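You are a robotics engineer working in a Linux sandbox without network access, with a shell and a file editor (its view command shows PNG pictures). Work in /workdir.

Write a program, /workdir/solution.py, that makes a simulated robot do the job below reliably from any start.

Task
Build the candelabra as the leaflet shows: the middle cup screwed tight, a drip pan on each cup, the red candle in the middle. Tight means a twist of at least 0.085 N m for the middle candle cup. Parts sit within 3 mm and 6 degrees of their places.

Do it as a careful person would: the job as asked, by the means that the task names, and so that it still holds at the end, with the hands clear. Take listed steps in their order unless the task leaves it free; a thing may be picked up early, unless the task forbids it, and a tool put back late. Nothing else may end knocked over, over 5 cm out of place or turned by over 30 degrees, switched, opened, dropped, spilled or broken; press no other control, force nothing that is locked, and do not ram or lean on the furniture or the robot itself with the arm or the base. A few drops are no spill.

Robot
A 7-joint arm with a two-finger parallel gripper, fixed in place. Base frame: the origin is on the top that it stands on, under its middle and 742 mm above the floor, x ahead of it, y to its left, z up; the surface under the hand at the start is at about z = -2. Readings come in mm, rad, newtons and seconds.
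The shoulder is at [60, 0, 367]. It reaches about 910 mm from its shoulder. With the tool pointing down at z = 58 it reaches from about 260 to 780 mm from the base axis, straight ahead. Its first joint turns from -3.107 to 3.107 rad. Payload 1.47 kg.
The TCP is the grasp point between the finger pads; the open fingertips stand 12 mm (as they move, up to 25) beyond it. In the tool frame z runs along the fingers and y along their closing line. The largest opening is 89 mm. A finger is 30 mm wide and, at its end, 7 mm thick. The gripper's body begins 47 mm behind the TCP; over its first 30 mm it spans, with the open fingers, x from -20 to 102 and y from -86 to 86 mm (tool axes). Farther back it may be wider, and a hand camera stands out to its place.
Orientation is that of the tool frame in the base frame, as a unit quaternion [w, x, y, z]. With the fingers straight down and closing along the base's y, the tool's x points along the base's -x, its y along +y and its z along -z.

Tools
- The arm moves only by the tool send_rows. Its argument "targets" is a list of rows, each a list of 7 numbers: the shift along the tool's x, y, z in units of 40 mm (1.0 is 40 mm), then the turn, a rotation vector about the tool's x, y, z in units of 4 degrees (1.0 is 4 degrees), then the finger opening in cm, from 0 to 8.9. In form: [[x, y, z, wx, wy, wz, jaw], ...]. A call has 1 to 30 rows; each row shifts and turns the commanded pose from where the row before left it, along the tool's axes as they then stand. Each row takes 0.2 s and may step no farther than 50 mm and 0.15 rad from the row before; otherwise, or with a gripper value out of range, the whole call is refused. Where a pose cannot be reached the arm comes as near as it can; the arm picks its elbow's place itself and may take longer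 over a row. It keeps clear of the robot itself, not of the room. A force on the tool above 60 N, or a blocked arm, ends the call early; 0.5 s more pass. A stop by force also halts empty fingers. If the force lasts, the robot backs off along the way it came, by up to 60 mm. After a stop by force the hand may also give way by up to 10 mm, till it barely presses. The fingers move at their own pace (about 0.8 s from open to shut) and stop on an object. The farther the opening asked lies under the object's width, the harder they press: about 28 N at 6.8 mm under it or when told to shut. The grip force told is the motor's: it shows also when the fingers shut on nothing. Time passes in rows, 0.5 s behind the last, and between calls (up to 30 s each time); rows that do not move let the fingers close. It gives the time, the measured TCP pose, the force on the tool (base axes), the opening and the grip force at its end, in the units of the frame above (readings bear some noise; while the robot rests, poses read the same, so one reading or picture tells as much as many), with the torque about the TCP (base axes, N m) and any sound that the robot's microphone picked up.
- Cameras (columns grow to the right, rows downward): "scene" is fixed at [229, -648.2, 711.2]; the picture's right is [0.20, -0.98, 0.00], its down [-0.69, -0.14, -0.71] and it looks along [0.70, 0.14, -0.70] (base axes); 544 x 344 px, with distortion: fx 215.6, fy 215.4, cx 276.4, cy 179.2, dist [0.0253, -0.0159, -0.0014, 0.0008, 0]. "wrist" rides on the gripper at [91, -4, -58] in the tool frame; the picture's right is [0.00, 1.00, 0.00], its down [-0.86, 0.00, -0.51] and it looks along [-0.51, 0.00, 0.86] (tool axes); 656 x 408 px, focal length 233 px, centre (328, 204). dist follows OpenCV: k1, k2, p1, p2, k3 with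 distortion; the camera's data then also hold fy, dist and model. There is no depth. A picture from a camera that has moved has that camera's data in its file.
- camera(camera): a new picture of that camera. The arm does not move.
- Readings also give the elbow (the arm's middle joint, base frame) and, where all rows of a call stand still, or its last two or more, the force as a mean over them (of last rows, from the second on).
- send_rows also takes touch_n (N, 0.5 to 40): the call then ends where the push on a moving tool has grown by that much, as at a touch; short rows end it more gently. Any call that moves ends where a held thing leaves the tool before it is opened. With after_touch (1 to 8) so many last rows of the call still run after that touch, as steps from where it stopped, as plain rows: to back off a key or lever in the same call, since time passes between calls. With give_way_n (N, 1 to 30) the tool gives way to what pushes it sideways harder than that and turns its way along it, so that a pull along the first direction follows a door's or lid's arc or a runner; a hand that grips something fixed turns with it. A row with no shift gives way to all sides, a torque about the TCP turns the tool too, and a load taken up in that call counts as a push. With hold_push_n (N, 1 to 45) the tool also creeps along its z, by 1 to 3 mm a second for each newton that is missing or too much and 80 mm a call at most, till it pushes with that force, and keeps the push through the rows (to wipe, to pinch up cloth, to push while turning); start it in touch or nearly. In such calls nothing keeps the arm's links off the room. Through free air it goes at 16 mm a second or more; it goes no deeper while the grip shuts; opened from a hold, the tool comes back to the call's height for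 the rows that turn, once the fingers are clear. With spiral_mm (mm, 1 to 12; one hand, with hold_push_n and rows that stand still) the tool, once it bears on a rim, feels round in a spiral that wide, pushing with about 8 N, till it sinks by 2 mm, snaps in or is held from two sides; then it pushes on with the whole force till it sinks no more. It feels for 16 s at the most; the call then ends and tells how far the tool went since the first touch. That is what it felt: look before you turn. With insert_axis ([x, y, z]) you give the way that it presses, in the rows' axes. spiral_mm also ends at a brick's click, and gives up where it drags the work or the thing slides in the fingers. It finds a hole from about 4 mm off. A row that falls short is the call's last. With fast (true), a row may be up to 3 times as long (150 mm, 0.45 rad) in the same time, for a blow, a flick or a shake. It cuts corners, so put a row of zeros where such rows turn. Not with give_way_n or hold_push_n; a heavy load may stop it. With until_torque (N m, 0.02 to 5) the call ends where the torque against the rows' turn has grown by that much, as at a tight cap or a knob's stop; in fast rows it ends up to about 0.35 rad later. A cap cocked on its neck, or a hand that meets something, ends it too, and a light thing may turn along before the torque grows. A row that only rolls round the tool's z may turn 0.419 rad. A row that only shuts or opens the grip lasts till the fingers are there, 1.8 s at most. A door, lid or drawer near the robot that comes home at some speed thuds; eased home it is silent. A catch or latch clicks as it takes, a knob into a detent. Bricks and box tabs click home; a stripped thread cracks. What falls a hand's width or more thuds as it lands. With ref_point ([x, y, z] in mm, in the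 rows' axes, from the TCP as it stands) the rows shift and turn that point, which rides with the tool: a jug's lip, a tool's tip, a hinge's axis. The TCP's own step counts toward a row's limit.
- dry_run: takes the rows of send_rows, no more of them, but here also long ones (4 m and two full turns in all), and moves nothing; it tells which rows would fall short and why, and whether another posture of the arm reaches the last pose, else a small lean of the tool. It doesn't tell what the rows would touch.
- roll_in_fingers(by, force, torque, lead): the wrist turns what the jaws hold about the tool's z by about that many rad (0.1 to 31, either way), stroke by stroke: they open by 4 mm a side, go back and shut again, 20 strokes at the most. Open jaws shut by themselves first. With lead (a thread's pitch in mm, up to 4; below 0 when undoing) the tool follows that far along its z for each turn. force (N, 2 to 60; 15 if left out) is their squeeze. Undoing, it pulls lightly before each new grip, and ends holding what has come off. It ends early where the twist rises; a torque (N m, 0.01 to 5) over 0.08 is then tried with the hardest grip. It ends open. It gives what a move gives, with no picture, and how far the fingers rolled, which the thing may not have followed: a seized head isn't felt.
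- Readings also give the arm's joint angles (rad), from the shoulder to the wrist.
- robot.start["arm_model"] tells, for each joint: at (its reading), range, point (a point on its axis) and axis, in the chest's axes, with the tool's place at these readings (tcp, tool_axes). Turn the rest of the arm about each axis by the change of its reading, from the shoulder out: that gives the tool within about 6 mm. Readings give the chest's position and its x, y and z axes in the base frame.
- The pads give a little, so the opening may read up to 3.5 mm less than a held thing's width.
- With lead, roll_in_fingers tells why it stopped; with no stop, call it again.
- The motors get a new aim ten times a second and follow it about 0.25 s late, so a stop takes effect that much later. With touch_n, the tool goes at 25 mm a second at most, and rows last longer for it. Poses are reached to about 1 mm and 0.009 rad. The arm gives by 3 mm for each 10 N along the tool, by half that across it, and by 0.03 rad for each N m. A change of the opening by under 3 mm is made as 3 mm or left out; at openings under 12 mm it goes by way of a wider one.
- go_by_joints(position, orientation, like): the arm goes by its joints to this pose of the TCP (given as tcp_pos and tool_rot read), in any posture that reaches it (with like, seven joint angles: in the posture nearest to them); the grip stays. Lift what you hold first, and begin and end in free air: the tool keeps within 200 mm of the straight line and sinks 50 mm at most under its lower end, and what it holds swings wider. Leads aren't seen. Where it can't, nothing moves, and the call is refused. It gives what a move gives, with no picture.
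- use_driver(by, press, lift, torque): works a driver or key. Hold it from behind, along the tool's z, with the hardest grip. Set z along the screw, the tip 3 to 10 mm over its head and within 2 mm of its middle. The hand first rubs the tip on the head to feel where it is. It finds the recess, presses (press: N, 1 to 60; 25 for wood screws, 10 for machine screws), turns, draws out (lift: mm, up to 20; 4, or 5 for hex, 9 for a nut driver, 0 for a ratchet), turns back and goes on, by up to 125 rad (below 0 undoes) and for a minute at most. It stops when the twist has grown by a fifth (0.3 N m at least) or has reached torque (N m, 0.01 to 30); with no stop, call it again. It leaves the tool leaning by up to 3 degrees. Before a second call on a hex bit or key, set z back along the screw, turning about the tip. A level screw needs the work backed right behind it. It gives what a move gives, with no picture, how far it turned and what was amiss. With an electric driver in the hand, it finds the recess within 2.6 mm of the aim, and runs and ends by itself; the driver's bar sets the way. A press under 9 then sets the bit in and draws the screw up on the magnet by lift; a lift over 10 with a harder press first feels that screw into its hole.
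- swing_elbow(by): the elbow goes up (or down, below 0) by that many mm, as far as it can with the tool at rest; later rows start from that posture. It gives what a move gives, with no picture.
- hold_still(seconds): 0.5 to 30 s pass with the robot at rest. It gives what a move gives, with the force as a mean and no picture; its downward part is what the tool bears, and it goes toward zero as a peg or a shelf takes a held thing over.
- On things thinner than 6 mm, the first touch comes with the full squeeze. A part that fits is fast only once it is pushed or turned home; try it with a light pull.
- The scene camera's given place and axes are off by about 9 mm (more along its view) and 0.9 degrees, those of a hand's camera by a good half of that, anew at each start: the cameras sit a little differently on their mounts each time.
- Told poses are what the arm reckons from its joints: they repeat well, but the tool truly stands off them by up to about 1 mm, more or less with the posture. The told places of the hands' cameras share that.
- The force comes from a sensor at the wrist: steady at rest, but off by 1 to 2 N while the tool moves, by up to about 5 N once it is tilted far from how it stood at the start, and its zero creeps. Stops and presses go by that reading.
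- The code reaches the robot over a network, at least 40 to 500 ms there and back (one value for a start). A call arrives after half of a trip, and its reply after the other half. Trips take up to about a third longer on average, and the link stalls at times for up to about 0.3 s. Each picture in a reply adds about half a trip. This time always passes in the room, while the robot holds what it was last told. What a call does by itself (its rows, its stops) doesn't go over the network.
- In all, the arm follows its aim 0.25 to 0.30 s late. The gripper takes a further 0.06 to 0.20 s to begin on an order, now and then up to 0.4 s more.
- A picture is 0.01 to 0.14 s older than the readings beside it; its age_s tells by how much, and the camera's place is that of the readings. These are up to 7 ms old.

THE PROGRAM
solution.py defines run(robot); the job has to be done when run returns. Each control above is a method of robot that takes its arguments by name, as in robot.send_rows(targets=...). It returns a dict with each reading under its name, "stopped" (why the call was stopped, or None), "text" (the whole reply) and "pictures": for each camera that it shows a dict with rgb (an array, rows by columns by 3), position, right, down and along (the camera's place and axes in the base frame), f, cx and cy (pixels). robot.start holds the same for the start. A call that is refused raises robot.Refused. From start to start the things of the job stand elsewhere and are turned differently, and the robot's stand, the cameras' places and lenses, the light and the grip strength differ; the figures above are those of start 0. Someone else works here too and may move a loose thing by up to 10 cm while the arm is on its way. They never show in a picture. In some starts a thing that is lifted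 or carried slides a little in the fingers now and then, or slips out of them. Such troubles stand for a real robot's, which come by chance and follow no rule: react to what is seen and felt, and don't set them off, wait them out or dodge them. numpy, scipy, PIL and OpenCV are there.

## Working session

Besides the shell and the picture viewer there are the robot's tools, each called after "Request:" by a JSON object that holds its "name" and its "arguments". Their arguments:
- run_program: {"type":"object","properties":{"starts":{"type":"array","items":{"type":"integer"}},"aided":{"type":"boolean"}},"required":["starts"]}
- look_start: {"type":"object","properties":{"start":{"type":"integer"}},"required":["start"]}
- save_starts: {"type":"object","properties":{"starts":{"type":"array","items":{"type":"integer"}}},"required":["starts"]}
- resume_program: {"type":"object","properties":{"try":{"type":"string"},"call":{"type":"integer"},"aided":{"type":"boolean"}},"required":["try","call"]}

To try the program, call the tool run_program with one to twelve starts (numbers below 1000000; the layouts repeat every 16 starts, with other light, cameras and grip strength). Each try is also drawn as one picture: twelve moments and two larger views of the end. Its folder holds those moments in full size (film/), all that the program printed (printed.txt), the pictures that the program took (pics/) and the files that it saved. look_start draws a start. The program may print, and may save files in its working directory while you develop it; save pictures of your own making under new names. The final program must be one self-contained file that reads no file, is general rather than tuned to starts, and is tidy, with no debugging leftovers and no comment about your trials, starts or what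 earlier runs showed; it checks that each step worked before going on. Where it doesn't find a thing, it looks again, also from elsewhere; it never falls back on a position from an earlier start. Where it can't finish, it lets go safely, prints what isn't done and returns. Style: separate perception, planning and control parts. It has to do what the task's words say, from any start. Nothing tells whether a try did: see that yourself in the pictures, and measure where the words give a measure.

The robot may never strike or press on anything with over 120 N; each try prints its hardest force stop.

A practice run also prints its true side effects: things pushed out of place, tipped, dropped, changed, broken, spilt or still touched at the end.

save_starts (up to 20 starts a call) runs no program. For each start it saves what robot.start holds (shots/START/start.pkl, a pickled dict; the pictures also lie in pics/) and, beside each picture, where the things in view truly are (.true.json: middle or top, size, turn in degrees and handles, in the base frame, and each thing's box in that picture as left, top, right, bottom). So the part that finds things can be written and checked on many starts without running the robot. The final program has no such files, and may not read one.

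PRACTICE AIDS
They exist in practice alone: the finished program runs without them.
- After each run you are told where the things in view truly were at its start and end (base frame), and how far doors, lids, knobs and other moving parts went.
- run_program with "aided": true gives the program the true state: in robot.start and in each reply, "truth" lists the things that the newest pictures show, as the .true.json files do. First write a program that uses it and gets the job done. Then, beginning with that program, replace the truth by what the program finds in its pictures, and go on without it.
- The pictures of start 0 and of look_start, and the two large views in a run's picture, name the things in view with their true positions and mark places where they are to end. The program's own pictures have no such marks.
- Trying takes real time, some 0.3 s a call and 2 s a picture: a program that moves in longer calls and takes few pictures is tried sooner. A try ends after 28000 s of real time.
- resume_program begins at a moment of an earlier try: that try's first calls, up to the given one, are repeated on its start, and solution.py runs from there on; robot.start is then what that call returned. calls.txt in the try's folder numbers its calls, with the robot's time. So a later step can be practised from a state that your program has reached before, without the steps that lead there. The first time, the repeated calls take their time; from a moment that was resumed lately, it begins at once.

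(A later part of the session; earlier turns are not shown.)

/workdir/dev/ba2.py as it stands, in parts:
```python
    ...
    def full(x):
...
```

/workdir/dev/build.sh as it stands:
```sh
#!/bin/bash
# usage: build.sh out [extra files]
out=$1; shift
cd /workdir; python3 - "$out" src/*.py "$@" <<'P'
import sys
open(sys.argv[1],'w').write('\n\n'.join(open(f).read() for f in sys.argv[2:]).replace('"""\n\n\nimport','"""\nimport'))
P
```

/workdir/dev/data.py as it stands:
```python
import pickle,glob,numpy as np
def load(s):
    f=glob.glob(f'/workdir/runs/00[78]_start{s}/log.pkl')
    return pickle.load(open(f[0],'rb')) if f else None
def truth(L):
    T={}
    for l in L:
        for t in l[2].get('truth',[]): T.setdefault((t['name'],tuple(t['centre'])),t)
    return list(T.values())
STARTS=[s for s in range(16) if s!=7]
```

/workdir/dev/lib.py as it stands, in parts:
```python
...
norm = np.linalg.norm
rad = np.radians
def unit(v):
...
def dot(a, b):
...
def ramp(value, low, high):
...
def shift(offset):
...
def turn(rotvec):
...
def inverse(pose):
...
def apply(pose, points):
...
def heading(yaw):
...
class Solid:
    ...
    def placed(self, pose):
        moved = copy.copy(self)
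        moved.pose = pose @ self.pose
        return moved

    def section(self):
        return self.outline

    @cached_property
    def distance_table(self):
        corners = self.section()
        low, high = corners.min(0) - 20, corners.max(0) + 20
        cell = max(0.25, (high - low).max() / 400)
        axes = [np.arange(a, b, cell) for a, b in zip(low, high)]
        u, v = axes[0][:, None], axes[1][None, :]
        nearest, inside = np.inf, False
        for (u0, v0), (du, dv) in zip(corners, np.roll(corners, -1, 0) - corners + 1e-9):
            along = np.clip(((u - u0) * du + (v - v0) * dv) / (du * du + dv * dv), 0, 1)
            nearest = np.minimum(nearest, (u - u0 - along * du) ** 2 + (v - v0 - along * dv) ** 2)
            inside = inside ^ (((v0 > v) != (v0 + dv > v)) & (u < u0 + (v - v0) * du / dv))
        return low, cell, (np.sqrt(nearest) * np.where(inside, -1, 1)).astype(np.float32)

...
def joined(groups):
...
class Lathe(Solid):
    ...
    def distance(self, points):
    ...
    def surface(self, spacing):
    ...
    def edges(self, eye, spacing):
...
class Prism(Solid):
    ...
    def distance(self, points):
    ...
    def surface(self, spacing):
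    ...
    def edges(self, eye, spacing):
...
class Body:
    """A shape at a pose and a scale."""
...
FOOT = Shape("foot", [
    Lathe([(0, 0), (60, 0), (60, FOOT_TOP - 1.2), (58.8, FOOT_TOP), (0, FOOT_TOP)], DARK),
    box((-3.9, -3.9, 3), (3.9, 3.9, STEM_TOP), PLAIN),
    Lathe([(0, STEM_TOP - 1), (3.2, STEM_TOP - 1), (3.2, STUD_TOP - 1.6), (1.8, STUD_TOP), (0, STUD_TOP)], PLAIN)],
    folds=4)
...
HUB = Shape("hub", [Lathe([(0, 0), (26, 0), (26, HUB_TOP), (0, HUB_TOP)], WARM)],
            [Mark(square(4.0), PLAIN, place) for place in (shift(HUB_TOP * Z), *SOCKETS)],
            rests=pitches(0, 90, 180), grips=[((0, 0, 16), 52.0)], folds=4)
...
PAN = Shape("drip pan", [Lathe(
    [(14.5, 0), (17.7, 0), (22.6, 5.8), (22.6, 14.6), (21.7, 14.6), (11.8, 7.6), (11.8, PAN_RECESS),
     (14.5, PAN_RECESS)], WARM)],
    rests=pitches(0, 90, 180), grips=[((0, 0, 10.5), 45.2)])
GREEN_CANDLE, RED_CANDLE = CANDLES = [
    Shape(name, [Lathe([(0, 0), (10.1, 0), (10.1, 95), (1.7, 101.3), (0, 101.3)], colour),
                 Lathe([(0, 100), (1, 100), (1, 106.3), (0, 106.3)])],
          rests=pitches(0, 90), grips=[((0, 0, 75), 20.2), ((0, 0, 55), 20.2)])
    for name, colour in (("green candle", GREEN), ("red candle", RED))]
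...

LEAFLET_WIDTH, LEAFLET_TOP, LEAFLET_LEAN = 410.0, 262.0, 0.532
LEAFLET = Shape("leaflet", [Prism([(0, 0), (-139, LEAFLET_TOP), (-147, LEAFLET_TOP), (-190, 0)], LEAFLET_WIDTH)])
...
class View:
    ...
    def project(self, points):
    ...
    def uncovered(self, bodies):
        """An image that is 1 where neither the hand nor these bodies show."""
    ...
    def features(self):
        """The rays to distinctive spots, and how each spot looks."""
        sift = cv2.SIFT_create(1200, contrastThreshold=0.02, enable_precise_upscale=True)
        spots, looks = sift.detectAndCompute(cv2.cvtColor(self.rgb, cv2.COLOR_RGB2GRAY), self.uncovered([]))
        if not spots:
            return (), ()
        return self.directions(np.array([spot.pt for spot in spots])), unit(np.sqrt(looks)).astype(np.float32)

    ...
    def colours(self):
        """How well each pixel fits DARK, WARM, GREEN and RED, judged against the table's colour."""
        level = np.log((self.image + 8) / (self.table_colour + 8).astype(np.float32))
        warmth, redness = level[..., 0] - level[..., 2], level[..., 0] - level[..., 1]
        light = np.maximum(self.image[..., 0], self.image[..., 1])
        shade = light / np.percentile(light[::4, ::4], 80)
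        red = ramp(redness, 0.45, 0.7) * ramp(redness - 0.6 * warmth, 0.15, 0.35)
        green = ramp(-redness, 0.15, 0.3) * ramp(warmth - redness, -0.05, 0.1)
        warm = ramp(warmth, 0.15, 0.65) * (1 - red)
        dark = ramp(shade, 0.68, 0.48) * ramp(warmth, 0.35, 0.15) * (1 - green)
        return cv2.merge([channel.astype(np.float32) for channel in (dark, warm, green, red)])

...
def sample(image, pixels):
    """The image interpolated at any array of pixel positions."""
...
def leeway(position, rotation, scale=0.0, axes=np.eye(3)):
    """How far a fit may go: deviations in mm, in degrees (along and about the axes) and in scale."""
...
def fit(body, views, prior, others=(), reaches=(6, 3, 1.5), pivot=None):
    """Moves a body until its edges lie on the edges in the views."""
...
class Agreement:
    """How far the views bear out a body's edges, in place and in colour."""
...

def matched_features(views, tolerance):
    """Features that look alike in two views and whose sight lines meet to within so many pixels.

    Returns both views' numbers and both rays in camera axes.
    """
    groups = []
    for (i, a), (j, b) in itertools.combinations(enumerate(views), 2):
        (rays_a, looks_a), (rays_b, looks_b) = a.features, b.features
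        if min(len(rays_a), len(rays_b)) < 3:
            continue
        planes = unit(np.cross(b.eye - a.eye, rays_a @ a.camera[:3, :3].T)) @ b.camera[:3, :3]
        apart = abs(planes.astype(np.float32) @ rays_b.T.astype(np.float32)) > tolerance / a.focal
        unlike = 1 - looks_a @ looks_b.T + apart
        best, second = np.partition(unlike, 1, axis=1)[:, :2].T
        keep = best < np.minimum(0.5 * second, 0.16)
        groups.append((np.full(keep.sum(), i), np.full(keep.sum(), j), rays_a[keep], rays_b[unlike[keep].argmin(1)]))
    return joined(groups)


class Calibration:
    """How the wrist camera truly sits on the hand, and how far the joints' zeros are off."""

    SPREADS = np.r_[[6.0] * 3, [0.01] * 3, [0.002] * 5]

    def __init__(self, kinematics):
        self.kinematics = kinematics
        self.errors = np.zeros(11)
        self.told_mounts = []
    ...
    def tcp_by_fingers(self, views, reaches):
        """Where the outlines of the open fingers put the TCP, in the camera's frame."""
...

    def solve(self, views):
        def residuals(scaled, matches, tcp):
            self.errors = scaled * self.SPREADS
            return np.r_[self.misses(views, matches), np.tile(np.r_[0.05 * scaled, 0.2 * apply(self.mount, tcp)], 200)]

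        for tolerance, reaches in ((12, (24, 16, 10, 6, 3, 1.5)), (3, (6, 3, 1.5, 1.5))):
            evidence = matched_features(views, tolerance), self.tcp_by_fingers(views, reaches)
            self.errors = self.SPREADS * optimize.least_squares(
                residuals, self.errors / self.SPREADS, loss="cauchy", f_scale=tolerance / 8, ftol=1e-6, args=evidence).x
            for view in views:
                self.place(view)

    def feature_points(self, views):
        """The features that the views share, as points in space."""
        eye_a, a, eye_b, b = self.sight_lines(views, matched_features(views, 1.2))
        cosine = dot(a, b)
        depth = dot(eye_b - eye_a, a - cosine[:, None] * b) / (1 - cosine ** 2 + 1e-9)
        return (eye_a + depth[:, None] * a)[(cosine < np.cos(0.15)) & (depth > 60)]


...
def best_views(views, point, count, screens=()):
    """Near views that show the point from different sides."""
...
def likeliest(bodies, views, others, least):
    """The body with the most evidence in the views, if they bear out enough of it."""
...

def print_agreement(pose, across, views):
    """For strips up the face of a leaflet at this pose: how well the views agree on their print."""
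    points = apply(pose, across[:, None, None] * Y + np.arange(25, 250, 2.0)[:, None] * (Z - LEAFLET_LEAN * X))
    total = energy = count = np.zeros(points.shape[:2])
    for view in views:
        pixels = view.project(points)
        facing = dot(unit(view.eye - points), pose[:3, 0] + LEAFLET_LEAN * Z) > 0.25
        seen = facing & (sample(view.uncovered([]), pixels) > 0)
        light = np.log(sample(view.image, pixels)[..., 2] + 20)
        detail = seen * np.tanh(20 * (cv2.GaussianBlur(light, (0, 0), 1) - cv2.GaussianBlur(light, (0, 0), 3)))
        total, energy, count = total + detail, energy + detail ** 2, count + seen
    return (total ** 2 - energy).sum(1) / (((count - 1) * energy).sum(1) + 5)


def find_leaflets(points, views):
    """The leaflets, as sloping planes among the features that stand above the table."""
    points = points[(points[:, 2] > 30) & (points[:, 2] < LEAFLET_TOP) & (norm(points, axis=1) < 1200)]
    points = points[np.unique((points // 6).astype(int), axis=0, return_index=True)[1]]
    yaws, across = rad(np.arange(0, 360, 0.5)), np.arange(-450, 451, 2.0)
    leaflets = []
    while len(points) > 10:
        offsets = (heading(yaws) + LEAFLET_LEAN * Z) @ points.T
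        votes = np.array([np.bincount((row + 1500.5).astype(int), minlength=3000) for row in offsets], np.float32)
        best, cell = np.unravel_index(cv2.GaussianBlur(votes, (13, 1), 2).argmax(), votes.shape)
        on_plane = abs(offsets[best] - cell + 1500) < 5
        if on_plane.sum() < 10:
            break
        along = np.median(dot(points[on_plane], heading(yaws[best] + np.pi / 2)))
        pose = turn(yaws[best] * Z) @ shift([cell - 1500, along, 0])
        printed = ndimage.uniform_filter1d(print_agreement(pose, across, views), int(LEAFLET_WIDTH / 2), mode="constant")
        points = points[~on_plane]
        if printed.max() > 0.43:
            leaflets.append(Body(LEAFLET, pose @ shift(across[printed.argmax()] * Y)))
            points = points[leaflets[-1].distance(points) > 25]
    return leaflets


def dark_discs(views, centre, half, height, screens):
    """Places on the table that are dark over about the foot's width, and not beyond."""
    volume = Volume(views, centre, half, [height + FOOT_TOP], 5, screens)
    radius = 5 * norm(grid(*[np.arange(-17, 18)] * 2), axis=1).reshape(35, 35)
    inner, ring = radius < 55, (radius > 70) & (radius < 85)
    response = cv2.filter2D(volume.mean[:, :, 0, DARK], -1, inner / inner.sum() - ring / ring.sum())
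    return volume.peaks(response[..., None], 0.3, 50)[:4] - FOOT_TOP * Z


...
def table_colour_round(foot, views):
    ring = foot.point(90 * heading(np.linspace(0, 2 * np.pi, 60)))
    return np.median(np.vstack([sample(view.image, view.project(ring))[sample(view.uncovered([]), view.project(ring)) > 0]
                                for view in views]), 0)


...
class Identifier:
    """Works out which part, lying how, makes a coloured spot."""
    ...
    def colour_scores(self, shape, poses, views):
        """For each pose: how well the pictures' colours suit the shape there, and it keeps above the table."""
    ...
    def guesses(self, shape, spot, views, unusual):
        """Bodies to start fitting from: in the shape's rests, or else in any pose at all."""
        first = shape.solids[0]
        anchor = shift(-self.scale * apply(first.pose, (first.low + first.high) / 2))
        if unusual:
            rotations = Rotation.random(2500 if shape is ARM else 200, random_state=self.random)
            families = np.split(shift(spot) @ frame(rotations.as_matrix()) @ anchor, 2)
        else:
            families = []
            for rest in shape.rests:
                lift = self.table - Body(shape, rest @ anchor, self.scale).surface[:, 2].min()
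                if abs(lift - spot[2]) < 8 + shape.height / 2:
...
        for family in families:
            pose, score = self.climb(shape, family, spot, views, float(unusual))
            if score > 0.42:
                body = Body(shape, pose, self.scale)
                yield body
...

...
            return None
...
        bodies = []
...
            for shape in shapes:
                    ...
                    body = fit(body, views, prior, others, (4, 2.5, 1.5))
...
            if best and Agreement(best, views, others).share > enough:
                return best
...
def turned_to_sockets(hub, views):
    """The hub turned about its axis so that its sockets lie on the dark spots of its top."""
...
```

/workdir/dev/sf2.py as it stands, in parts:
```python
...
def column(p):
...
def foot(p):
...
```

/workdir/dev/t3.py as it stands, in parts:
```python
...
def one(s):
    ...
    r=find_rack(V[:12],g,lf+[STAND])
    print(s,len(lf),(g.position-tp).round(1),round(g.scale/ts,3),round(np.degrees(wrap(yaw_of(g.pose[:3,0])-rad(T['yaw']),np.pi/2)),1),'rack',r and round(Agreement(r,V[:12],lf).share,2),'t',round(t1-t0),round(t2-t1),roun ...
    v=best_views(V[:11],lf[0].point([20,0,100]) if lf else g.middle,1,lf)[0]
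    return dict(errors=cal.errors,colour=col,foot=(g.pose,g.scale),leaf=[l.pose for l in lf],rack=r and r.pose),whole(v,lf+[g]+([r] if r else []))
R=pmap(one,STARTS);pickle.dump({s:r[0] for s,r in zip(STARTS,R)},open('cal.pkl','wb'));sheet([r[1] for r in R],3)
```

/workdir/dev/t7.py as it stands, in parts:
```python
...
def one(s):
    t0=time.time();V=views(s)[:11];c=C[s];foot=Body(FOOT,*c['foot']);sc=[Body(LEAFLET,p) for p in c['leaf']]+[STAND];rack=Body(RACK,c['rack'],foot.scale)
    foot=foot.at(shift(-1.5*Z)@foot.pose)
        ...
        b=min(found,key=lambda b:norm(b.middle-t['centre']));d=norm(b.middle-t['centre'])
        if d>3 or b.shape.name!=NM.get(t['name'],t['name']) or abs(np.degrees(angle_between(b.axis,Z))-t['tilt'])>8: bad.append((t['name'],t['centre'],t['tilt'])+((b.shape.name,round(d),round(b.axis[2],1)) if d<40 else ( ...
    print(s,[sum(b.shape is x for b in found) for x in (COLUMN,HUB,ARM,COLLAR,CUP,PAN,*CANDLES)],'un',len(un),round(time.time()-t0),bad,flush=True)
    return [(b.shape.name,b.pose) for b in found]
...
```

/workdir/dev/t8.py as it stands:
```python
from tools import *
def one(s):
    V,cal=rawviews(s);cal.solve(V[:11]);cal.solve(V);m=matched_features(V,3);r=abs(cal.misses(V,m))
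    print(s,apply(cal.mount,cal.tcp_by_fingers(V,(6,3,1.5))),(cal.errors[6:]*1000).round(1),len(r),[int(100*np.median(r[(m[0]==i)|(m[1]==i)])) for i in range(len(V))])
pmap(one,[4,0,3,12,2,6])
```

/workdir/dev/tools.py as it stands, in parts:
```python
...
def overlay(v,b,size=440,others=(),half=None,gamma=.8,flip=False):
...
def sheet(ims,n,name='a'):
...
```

```bash
cd /workdir && python3 - <<'E'
p='src/32_calibration.py';s=open(p).read()
a=s.index("def matched_features");b=s.index("class Calibration")
s=s[:a]+'''def matched_features(views, tolerance=np.inf):
    """Features that look alike in two views, of those whose sight lines meet to within so many pixels.

    Returns both views' numbers and both rays in camera axes.
    """
    groups = []
    for (i, a), (j, b) in itertools.combinations(enumerate(views), 2):
        (rays_a, looks_a), (rays_b, looks_b) = a.features, b.features
        if min(len(rays_a), len(rays_b)) < 3:
            continue
        planes = unit(np.cross(b.eye - a.eye, rays_a @ a.camera[:3, :3].T)) @ b.camera[:3, :3]
        apart = abs(planes.astype(np.float32) @ rays_b.T.astype(np.float32)) > tolerance / a.focal
        unlike = 1 - looks_a @ looks_b.T + apart
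        best, second = np.partition(unlike, 1, axis=1)[:, :2].T
        keep = best < np.minimum(0.45 * second, 0.16)
        groups.append((np.full(keep.sum(), i), np.full(keep.sum(), j), rays_a[keep], rays_b[unlike[keep].argmin(1)]))
    return joined(groups)


'''+s[b:]
a=s.index("    def solve(");b=s.index("    def feature_points")
s=s[:a]+'''    def solve(self, views):
        def residuals(scaled, matches, tcp):
            self.errors = scaled * self.SPREADS
            misses = self.misses(views, matches)
            tempered = np.sign(misses) * np.sqrt(np.log1p((misses / 0.5) ** 2))
            return np.r_[tempered, scaled, apply(self.mount, tcp) / 0.03]

        features = matched_features(views)
        for tolerance, reaches in ((10, (24, 16, 10, 6, 3, 1.5)), (2.5, (6, 3, 1.5, 1.5))):
            near = abs(self.misses(views, features)) < tolerance
            evidence = [column[near] for column in features], self.tcp_by_fingers(views, reaches)
            self.errors = self.SPREADS * optimize.least_squares(residuals, self.errors / self.SPREADS, args=evidence).x
        for view in views:
            self.place(view)

'''+s[b:]
open(p,'w').write(s)
p='src/30_view.py';s=open(p).read()
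a=s.index("        red = ramp(");b=s.index("        dark = ramp(")
s=s[:a]+'''        red = ramp(redness, 0.3, 0.55) * ramp(redness - 0.5 * warmth, 0.0, 0.15)
        green = ramp(-redness, 0.04, 0.13) * ramp(0.5 * warmth - redness, 0.05, 0.15)
        warm = ramp(warmth, 0.15, 0.6)
'''+s[b:]
open(p,'w').write(s)

p='src/22_parts.py';s=open(p).read()
s=s.replace("= 410.0, 262.0, 0.532","= 400.0, 262.0, 0.532")
open(p,'w').write(s)
p='src/34_search.py';s=open(p).read()
a=s.index("        printed = ndimage");b=s.index("            points = points[leaflets")
s=s[:a]+'''        running = np.cumsum(np.minimum(print_agreement(pose, across, views), 0.6) - 0.3)
        widths = across - across[:, None]
        gains = np.where(abs(widths / LEAFLET_WIDTH - 1.05) < 0.2, running - running[:, None], -np.inf)
        left, right = np.unravel_index(gains.argmax(), gains.shape)
        points = points[~on_plane]
        if gains.max() > 0.1 * (right - left):
            place = pose @ shift((across[left] + across[right]) / 2 * Y)
            leaflets.append(Body(LEAFLET, place, (widths[left, right] + 16) / LEAFLET_WIDTH))
'''+s[b:]
s=s.replace('''                    yaws = rad(np.arange(0, 360, 10 if abs(rest[2, 2]) < 0.99 else 180))
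                    families.append(shift([*spot[:2], lift]) @ turn(np.outer(yaws, Z)) @ rest @ anchor)''','''                    yaws = turn(np.outer(rad(np.arange(0, 360, 1.5)), Z))
                    offsets = self.random.uniform(-1, 1, (len(yaws), 3)) * [1, 1, 0] * max(2 * first.high[0] - 24, 4)
                    families.append(shift([*spot[:2], lift] + offsets) @ yaws @ rest @ anchor)''')
s=s.replace('''    def identify(self, spot, shapes, others):
        views = best_views(self.views, spot, 4, self.screens)
        if len(views) < 2:
            return None
        others = [*self.screens, *(b for b in others if norm(b.middle - spot) < b.radius + 120)]
        bodies = []
        for unusual, enough in ((False, 0.78), (True, 0.62)):''','''    def supported(self, body, others):
        lowest = body.surface[:, 2].min() - self.table
        return lowest > -5 and min([lowest - 3] + [other.distance(body.surface).min() for other in others]) < 5

    def identify(self, spot, shapes, others):
        views = best_views(self.views, spot, 4, self.screens)
        if len(views) < 2:
            return None
        others = [*self.screens, *(b for b in others if norm(b.middle - spot) < b.radius + 120)]
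        least = 0.5 if shapes[0] in CANDLES else 0.62
        bodies = []
        for unusual, enough in ((False, 1.22 * least), (True, least)):''')
s=s.replace('''                    bodies.append(turned_to_sockets(body, views) if shape is HUB else body)
            best = likeliest(bodies, views, others, 0.62)''','''                    if self.supported(body, others):
                        bodies.append(turned_to_sockets(body, views) if shape is HUB else body)
            best = likeliest(bodies, views, others, least)''')
open(p,'w').write(s)
E
dev/build.sh dev/lib.py; cd dev; sed -i 's/m=matched_features(V,3);r=abs(cal.misses(V,m))/m=matched_features(V);r=abs(cal.misses(V,m));m=[c[r<3] for c in m];r=r[r<3]/' t8.py; python3 t8.py
sed -i 's/leaf=\[l.pose for l in lf\]/leaf=[(l.pose,l.scale) for l in lf]/; s/print(s,len(lf),/print(s,np.array([l.scale for l in lf]),round(ts,2),/' t3.py; sed -i 's/Body(LEAFLET,p)/Body(LEAFLET,*p)/; s/round(time.time()-t0),bad,/round(time.time()-t0),bad[:2],/; s/round(b.axis\[2\],1)/round(float(b.axis[2]),1)/; s/d>3 or/d>4 or/' t7.py; python3 t3.py; python3 t7.py
```

```text
0 [ 0.   -0.01 -0.01] [ 0.4 -0.1 -0.3 -0.3 -0.5] 1476 [16, 15, 27, 19, 14, 16, 14, 24, 61, 60, 20, 19, 12, 44, 10, 36, 17, 32, 16]
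12 [-0.01  0.    0.01] [ 3.1 -1.2 -3.3  0.4  2. ] 1819 [22, 16, 18, 16, 11, 12, 10, 16, 19, 21, 15, 17, 16, 24, 15, 18, 22, 18, 20]
6 [ 0. -0. -0.] [ 0.3  0.   0.3  0.5 -0.4] 628 [56, 45, 44, 24, 67, 29, 20, 24, 25, 10, 22, 21, 33, 35, 35, 48, 38, 59, 21]
4 [-0.    0.01 -0.01] [-0.1  0.  -0.6 -0.5 -0.2] 1463 [13, 15, 14, 33, 52, 16, 18, 13, 10, 12, 16, 14, 18, 59, 24, 18, 21, 14, 25]
3 [-0.   -0.01  0.  ] [ 0.4  0.  -0.1 -0.4 -0.3] 1258 [16, 15, 15, 17, 43, 11, 9, 9, 12, 17, 16, 18, 23, 62, 30, 45, 30, 34, 34]
2 [-0.    0.01  0.01] [-0.8  1.3 -1.1 -0.8 -1.2] 1326 [12, 15, 17, 16, 16, 10, 14, 15, 13, 15, 14, 13, 27, 35, 27, 51, 43, 45, 45]
1 [0.93] 0.97 [0.  0.2 1.8] 0.997 -1.3 rack 0.76 t 3 1 1
0 [1.21] 1.12 [ 0.8 -0.1  1.8] 0.991 -0.2 rack 0.71 t 6 1 1
2 [0.9  1.12] 0.97 [-0.4 -0.3  2. ] 0.991 -1.1 rack 0.74 t 3 1 1
3 [1.2] 1.03 [0.4 0.1 1.7] 0.996 -2.0 rack 0.69 t 4 1 1
4 [1.] 1.01 [-0.5 -0.6  2. ] 0.995 0.2 rack 0.77 t 4 1 1
5 [] 0.96 [-0.4 -0.6  1.1] 0.997 0.4 rack 0.71 t 3 1 1
6 [0.94] 0.99 [-0.  -0.6  1.9] 0.995 0.0 rack 0.68 t 3 1 1
8 [1.] 1.09 [-0.4  0.4  2.1] 0.995 0.7 rack 0.68 t 3 1 1
9 [1.17] 0.97 [-0.7  0.4  1.5] 0.997 1.1 rack 0.69 t 4 1 1
10 [1.23] 1.05 [ 0.1 -0.3  2.1] 0.998 0.7 rack 0.75 t 3 1 1
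11 [1.18 0.9 ] 1.03 [-0.6  0.9  1.3] 0.997 -2.7 rack 0.8 t 4 1 1
12 [1.1] 1.01 [-0.5 -0.3  1.9] 0.993 0.3 rack 0.65 t 5 1 1
13 [1.18] 1.03 [0.7 0.4 1.1] 0.997 1.8 rack 0.78 t 4 1 1
14 [0.96] 1.12 [-0.1 -0.3  2. ] 0.992 -0.2 rack 0.73 t 4 1 1
15 [1.15] 1.03 [-0.  -0.   1.4] 0.997 -0.6 rack 0.7 t 5 1 1
1 [1, 1, 4, 1, 1, 0, 4, 1] un 16 14 [('drip pan', [527.0, 163.0, 1.0], 0, 'none', 14), ('green candle', [243.0, 114.0, 50.0], 0, 'green candle', 4, 1.0)]
0 [1, 0, 4, 1, 1, 5, 3, 1] un 16 24 [('brass hub', [492.0, -137.0, 14.0], 0, 'none', 24), ('green candle', [692.0, 51.0, 63.0], 0, 'none', 39)]
2 [1, 1, 4, 1, 1, 5, 4, 1] un 8 15 [('green candle', [252.0, -96.0, 53.0], 0, 'green candle', 4, 1.0), ('green candle', [251.0, 33.0, 53.0], 0, 'green candle', 5, 1.0)]
3 [1, 1, 4, 1, 1, 5, 3, 1] un 16 16 [('green candle', [244.0, 143.0, 54.0], 0, 'green candle', 5, 1.0), ('green candle', [282.0, 118.0, 54.0], 0, 'green candle', 5, 1.0)]
4 [1, 1, 4, 1, 1, 5, 3, 1] un 8 16 [('green candle', [369.0, 28.0, 55.0], 0, 'none', 22), ('green candle', [399.0, -7.0, 55.0], 0, 'green candle', 6, 1.0)]
5 [1, 1, 4, 1, 1, 4, 1, 1] un 7 9 [('green candle', [135.0, 261.0, 48.0], 0, 'none', 50), ('green candle', [92.0, 262.0, 48.0], 0, 'none', 61)]
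6 [1, 1, 4, 1, 1, 1, 2, 0] un 8 8 [('drip pan', [336.0, 469.0, 7.0], 0, 'none', 14), ('green candle', [192.0, 260.0, 58.0], 0, 'none', 30)]
9 [1, 1, 4, 1, 1, 5, 4, 1] un 17 16 [('green candle', [242.0, 146.0, 49.0], 0, 'green candle', 5, 1.0), ('green candle', [205.0, 168.0, 49.0], 0, 'green candle', 5, 1.0)]
8 [1, 0, 4, 1, 1, 5, 4, 1] un 24 26 [('brass hub', [450.0, -231.0, 11.0], 0, 'none', 26), ('green candle', [328.0, -32.0, 59.0], 0, 'green candle', 5, 1.0)]
10 [1, 0, 4, 1, 1, 5, 1, 1] un 9 13 [('brass hub', [310.0, 408.0, 7.0], 0, 'none', 26), ('green candle', [152.0, 278.0, 53.0], 0, 'none', 6)]
11 [1, 1, 4, 1, 1, 5, 4, 1] un 12 18 [('green candle', [292.0, 25.0, 59.0], 0, 'green candle', 6, 1.0), ('green candle', [236.0, 97.0, 59.0], 0, 'green candle', 6, 1.0)]
12 [1, 1, 4, 1, 1, 5, 4, 1] un 10 16 [('green candle', [280.0, 137.0, 57.0], 0, 'green candle', 5, 1.0), ('green candle', [312.0, 105.0, 57.0], 0, 'green candle', 4, 1.0)]
13 [1, 1, 4, 1, 1, 5, 4, 1] un 3 13 [('green candle', [193.0, 261.0, 51.0], 0, 'green candle', 5, 1.0), ('green candle', [107.0, 291.0, 51.0], 0, 'green candle', 17, 1.0)]
14 [1, 1, 4, 1, 1, 4, 4, 1] un 12 16 [('green candle', [273.0, 124.0, 64.0], 0, 'green candle', 6, 1.0), ('green candle', [234.0, 156.0, 64.0], 0, 'green candle', 6, 1.0)]
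15 [1, 1, 4, 1, 1, 4, 4, 1] un 21 22 [('drip pan', [491.0, 149.0, -1.0], 0, 'none', 14), ('green candle', [276.0, 76.0, 51.0], 0, 'green candle', 5, 1.0)]
```

```bash
cd /workdir/dev && cat > t8.py <<'E'
from tools import *
C=pickle.load(open('cal.pkl','rb'));out=[]
for s in STARTS:
    if not C[s]['leaf']: continue
    V=views(s)[:11];pose,k=C[s]['leaf'][0]
    P=apply(pose,np.arange(-320,320,2.)[None,:,None]*Y+np.arange(340,-40,-2.)[:,None,None]*(Z-LEAFLET_LEAN*X));t=0;n=1e-6
    for v in V:
        px=v.project(P);m=((dot(unit(v.eye-P),pose[:3,0]+LEAFLET_LEAN*Z)>.25)&(sample(v.uncovered([]),px)>0))[...,None];t=t+m*sample(v.image,px);n=n+m
    im=(t/n).astype(np.uint8)[:,:,::-1].copy();cv2.rectangle(im,(int(160-100*k),170),(int(160+100*k),int(170-131*k)),(255,0,0));cv2.putText(im,str(s),(5,20),0,.6,(0,0,255));out.append(im)
sheet(out,5)
E
python3 t8.py
```

```text
(no output)
```

View /workdir/dev/a.png

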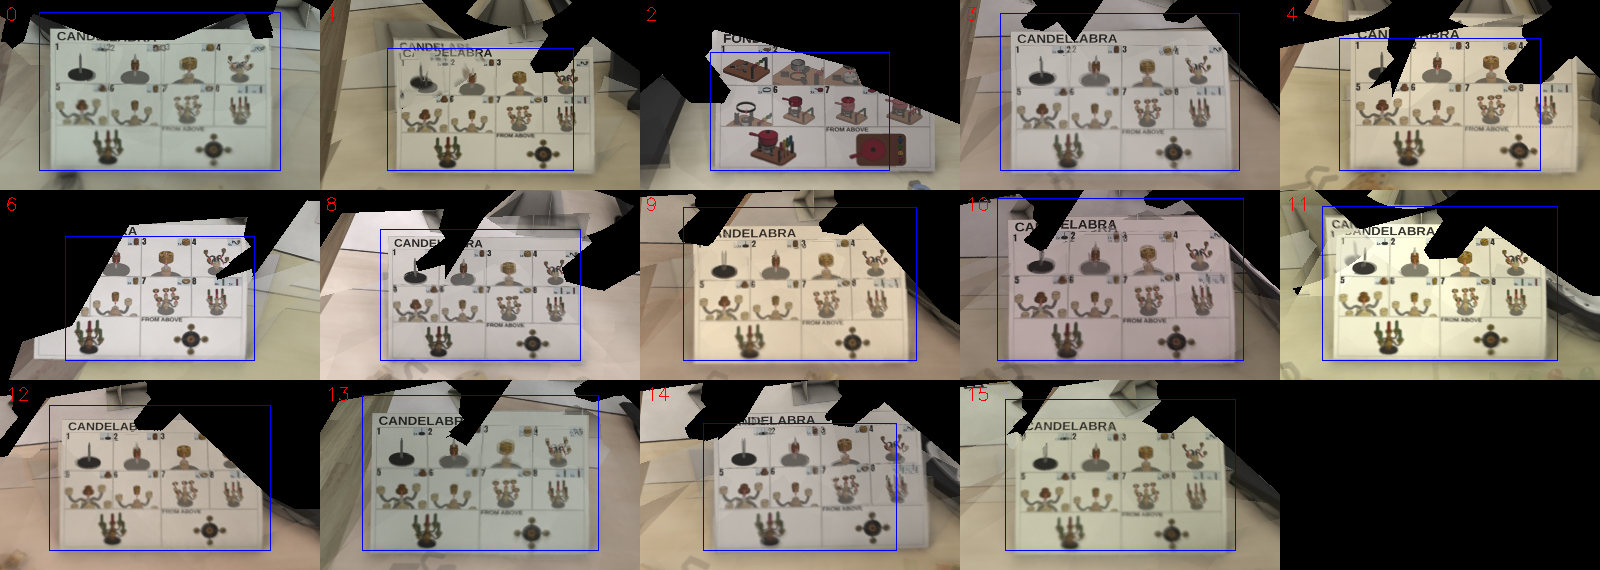

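```bash
cd /workdir && python3 - <<'E'
p='src/34_search.py';s=open(p).read()
a=s.index("def print_agreement");b=s.index("def dark_discs")
s=s[:a]+'''def leaflet_faces(pose, across, views):
    """Each view's picture of a leaflet's face at this pose, and where the view shows that face."""
    points = apply(pose, across[:, None, None] * Y + np.arange(25, 240, 2.5)[:, None] * (Z - LEAFLET_LEAN * X))
    for view in views:
        pixels = view.project(points)
        seen = (dot(unit(view.eye - points), pose[:3, 0] + LEAFLET_LEAN * Z) > 0.25) & (sample(view.clear, pixels) > 0)
        if seen.any():
            yield np.log(sample(view.image, pixels)[..., 2] + 20), seen


def print_agreement(pose, views):
    """From 0 to 1: how well the views agree on the print of a leaflet at this pose."""
    total = energy = count = 0
    for light, seen in leaflet_faces(pose, np.arange(-200, 201, 2.5), views):
        detail = seen * np.tanh(20 * (cv2.GaussianBlur(light, (0, 0), 1) - cv2.GaussianBlur(light, (0, 0), 3)))
        total, energy, count = total + detail, energy + detail ** 2, count + seen
    return np.sum(total ** 2 - energy) / (np.sum((count - 1) * energy) + 500)


def leaflet_between_sides(pose, views):
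    """The leaflet in this plane, sized and centred by its two side edges."""
    across = np.arange(-450, 451, 2.5)
    steps, count = 0, 50
    for light, seen in leaflet_faces(pose, across, views):
        steps = steps + abs((seen * np.tanh(30 * np.gradient(light, axis=0))).sum(1))
        count = count + seen.sum(1)
    sides = ndimage.gaussian_filter1d(steps / count, 1)
    widths = across - across[:, None]
    merit = np.where(abs(widths / LEAFLET_WIDTH - 1.05) < 0.15, sides + sides[:, None] + 0.001 * widths, 0)
    left, right = np.unravel_index(merit.argmax(), merit.shape)
    return Body(LEAFLET, pose @ shift((across[left] + across[right]) / 2 * Y), (widths[left, right] + 12) / LEAFLET_WIDTH)


def find_leaflets(points, views):
    """The leaflets, as sloping planes among the features that stand above the table."""
    points = points[(points[:, 2] > 30) & (points[:, 2] < LEAFLET_TOP) & (norm(points, axis=1) < 1200)]
    points = points[np.unique((points // 6).astype(int), axis=0, return_index=True)[1]]
    yaws = rad(np.arange(0, 360, 0.5))
    leaflets = []
    while len(points) > 8:
        offsets = (heading(yaws) + LEAFLET_LEAN * Z) @ points.T
        votes = np.array([np.bincount((row + 1500.5).astype(int), minlength=3000) for row in offsets], np.float32)
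        best, cell = np.unravel_index(cv2.GaussianBlur(votes, (13, 1), 2).argmax(), votes.shape)
        on_plane = abs(offsets[best] - cell + 1500) < 5
        if on_plane.sum() < 8:
            break
        along = np.median(dot(points[on_plane], heading(yaws[best] + np.pi / 2)))
        pose = turn(yaws[best] * Z) @ shift([cell - 1500, along, 0])
        points = points[~on_plane]
        if print_agreement(pose, views) > 0.33:
            for nudge in (turn(0.02 * Z), shift(2 * X), turn(0.01 * Z), shift(X), turn(0.005 * Z)):
                pose = max((pose, pose @ nudge, pose @ inverse(nudge)), key=lambda p: print_agreement(p, views))
            if print_agreement(pose, views) > 0.5:
                leaflets.append(leaflet_between_sides(pose, views))
                points = points[leaflets[-1].distance(points) > 25]
    return leaflets


'''+s[b:]
s=s.replace("sample(view.uncovered([]), view.project(ring))","sample(view.clear, view.project(ring))")
open(p,'w').write(s)
p='src/30_view.py';s=open(p).read()
s=s.replace('''    @cached_property
    def image(self):''','''    @cached_property
    def clear(self):
        return self.uncovered([])

    @cached_property
    def image(self):''').replace("cv2.COLOR_RGB2GRAY), self.uncovered([]))","cv2.COLOR_RGB2GRAY), self.clear)")
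open(p,'w').write(s)
E
dev/build.sh dev/lib.py; cd dev; python3 t3.py | awk '{printf "%s %s %s %s | ", $1,$2,$3,$(NF-2)}'; python3 t8.py
cat > t9.py <<'E'
from tools import *
C=pickle.load(open('cal.pkl','rb'));out=[]
SH={'drip pan':PAN,'brass hub':HUB,'green candle':GREEN_CANDLE}
for s,n in ((1,'drip pan'),(6,'drip pan'),(0,'brass hub'),(8,'brass hub'),(4,'green candle'),(10,'green candle')):
    V=views(s)[:11];t=[t for t in truth(load(s)) if t['name']==n][0];foot=Body(FOOT,*C[s]['foot']);b=Body(SH[n],shift([*t['centre'][:2],t['foot_top_z'][0]])@turn(rad(t['yaw'])*Z),foot.scale)
    W=best_views(V,b.middle,4,[Body(LEAFLET,*p) for p in C[s]['leaf']]);c=fit(b,W,leeway(3,(0,0,5)),reaches=(2,1.5));print(s,n,c.position-b.position,Agreement(c,W).share,Identifier(V,foot,[]).colour_scores(c.shape,c.pose[None],W[:3]))
    out+=[overlay(v,c,200) for v in (W+W)[:4]]
sheet(out,8,'b')
E
python3 t9.py
```

```text
1 [1.02] 0.97 4 | 0 [1.14] 1.12 5 | 2 [1.1 1.12] 4 | 3 [1.12] 1.03 4 | 4 [1.17] 1.01 4 | 5 [] 0.96 3 | 6 [1.09] 0.99 3 | 8 [0.99] 1.09 4 | 10 [1.16] 1.05 3 | 9 [1.1] 0.97 4 | 11 [1.09 1.09] 4 | 12 [1.04] 1.01 5 | 13 [1.12] 1.03 4 | 14 [1.1] 1.12 4 | 15 [1.09] 1.03 5 | 1 drip pan [ 0.5  -0.06  0.67] 0.7016571740699338 [0.31]
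6 drip pan [ 0.93 -0.3   0.04] 0.685168115332382 [0.38]
0 brass hub [ 0.9   0.08 -0.51] 0.9189090017706718 [0.82]
8 brass hub [-0.52 -0.   -0.06] 0.9272823595383658 [0.8]
4 green candle [-0.25 -0.3   0.63] 0.5744715823173833 [0.51]
10 green candle [-0.98 -1.43  0.94] 0.7109763985940243 [0.69]
```

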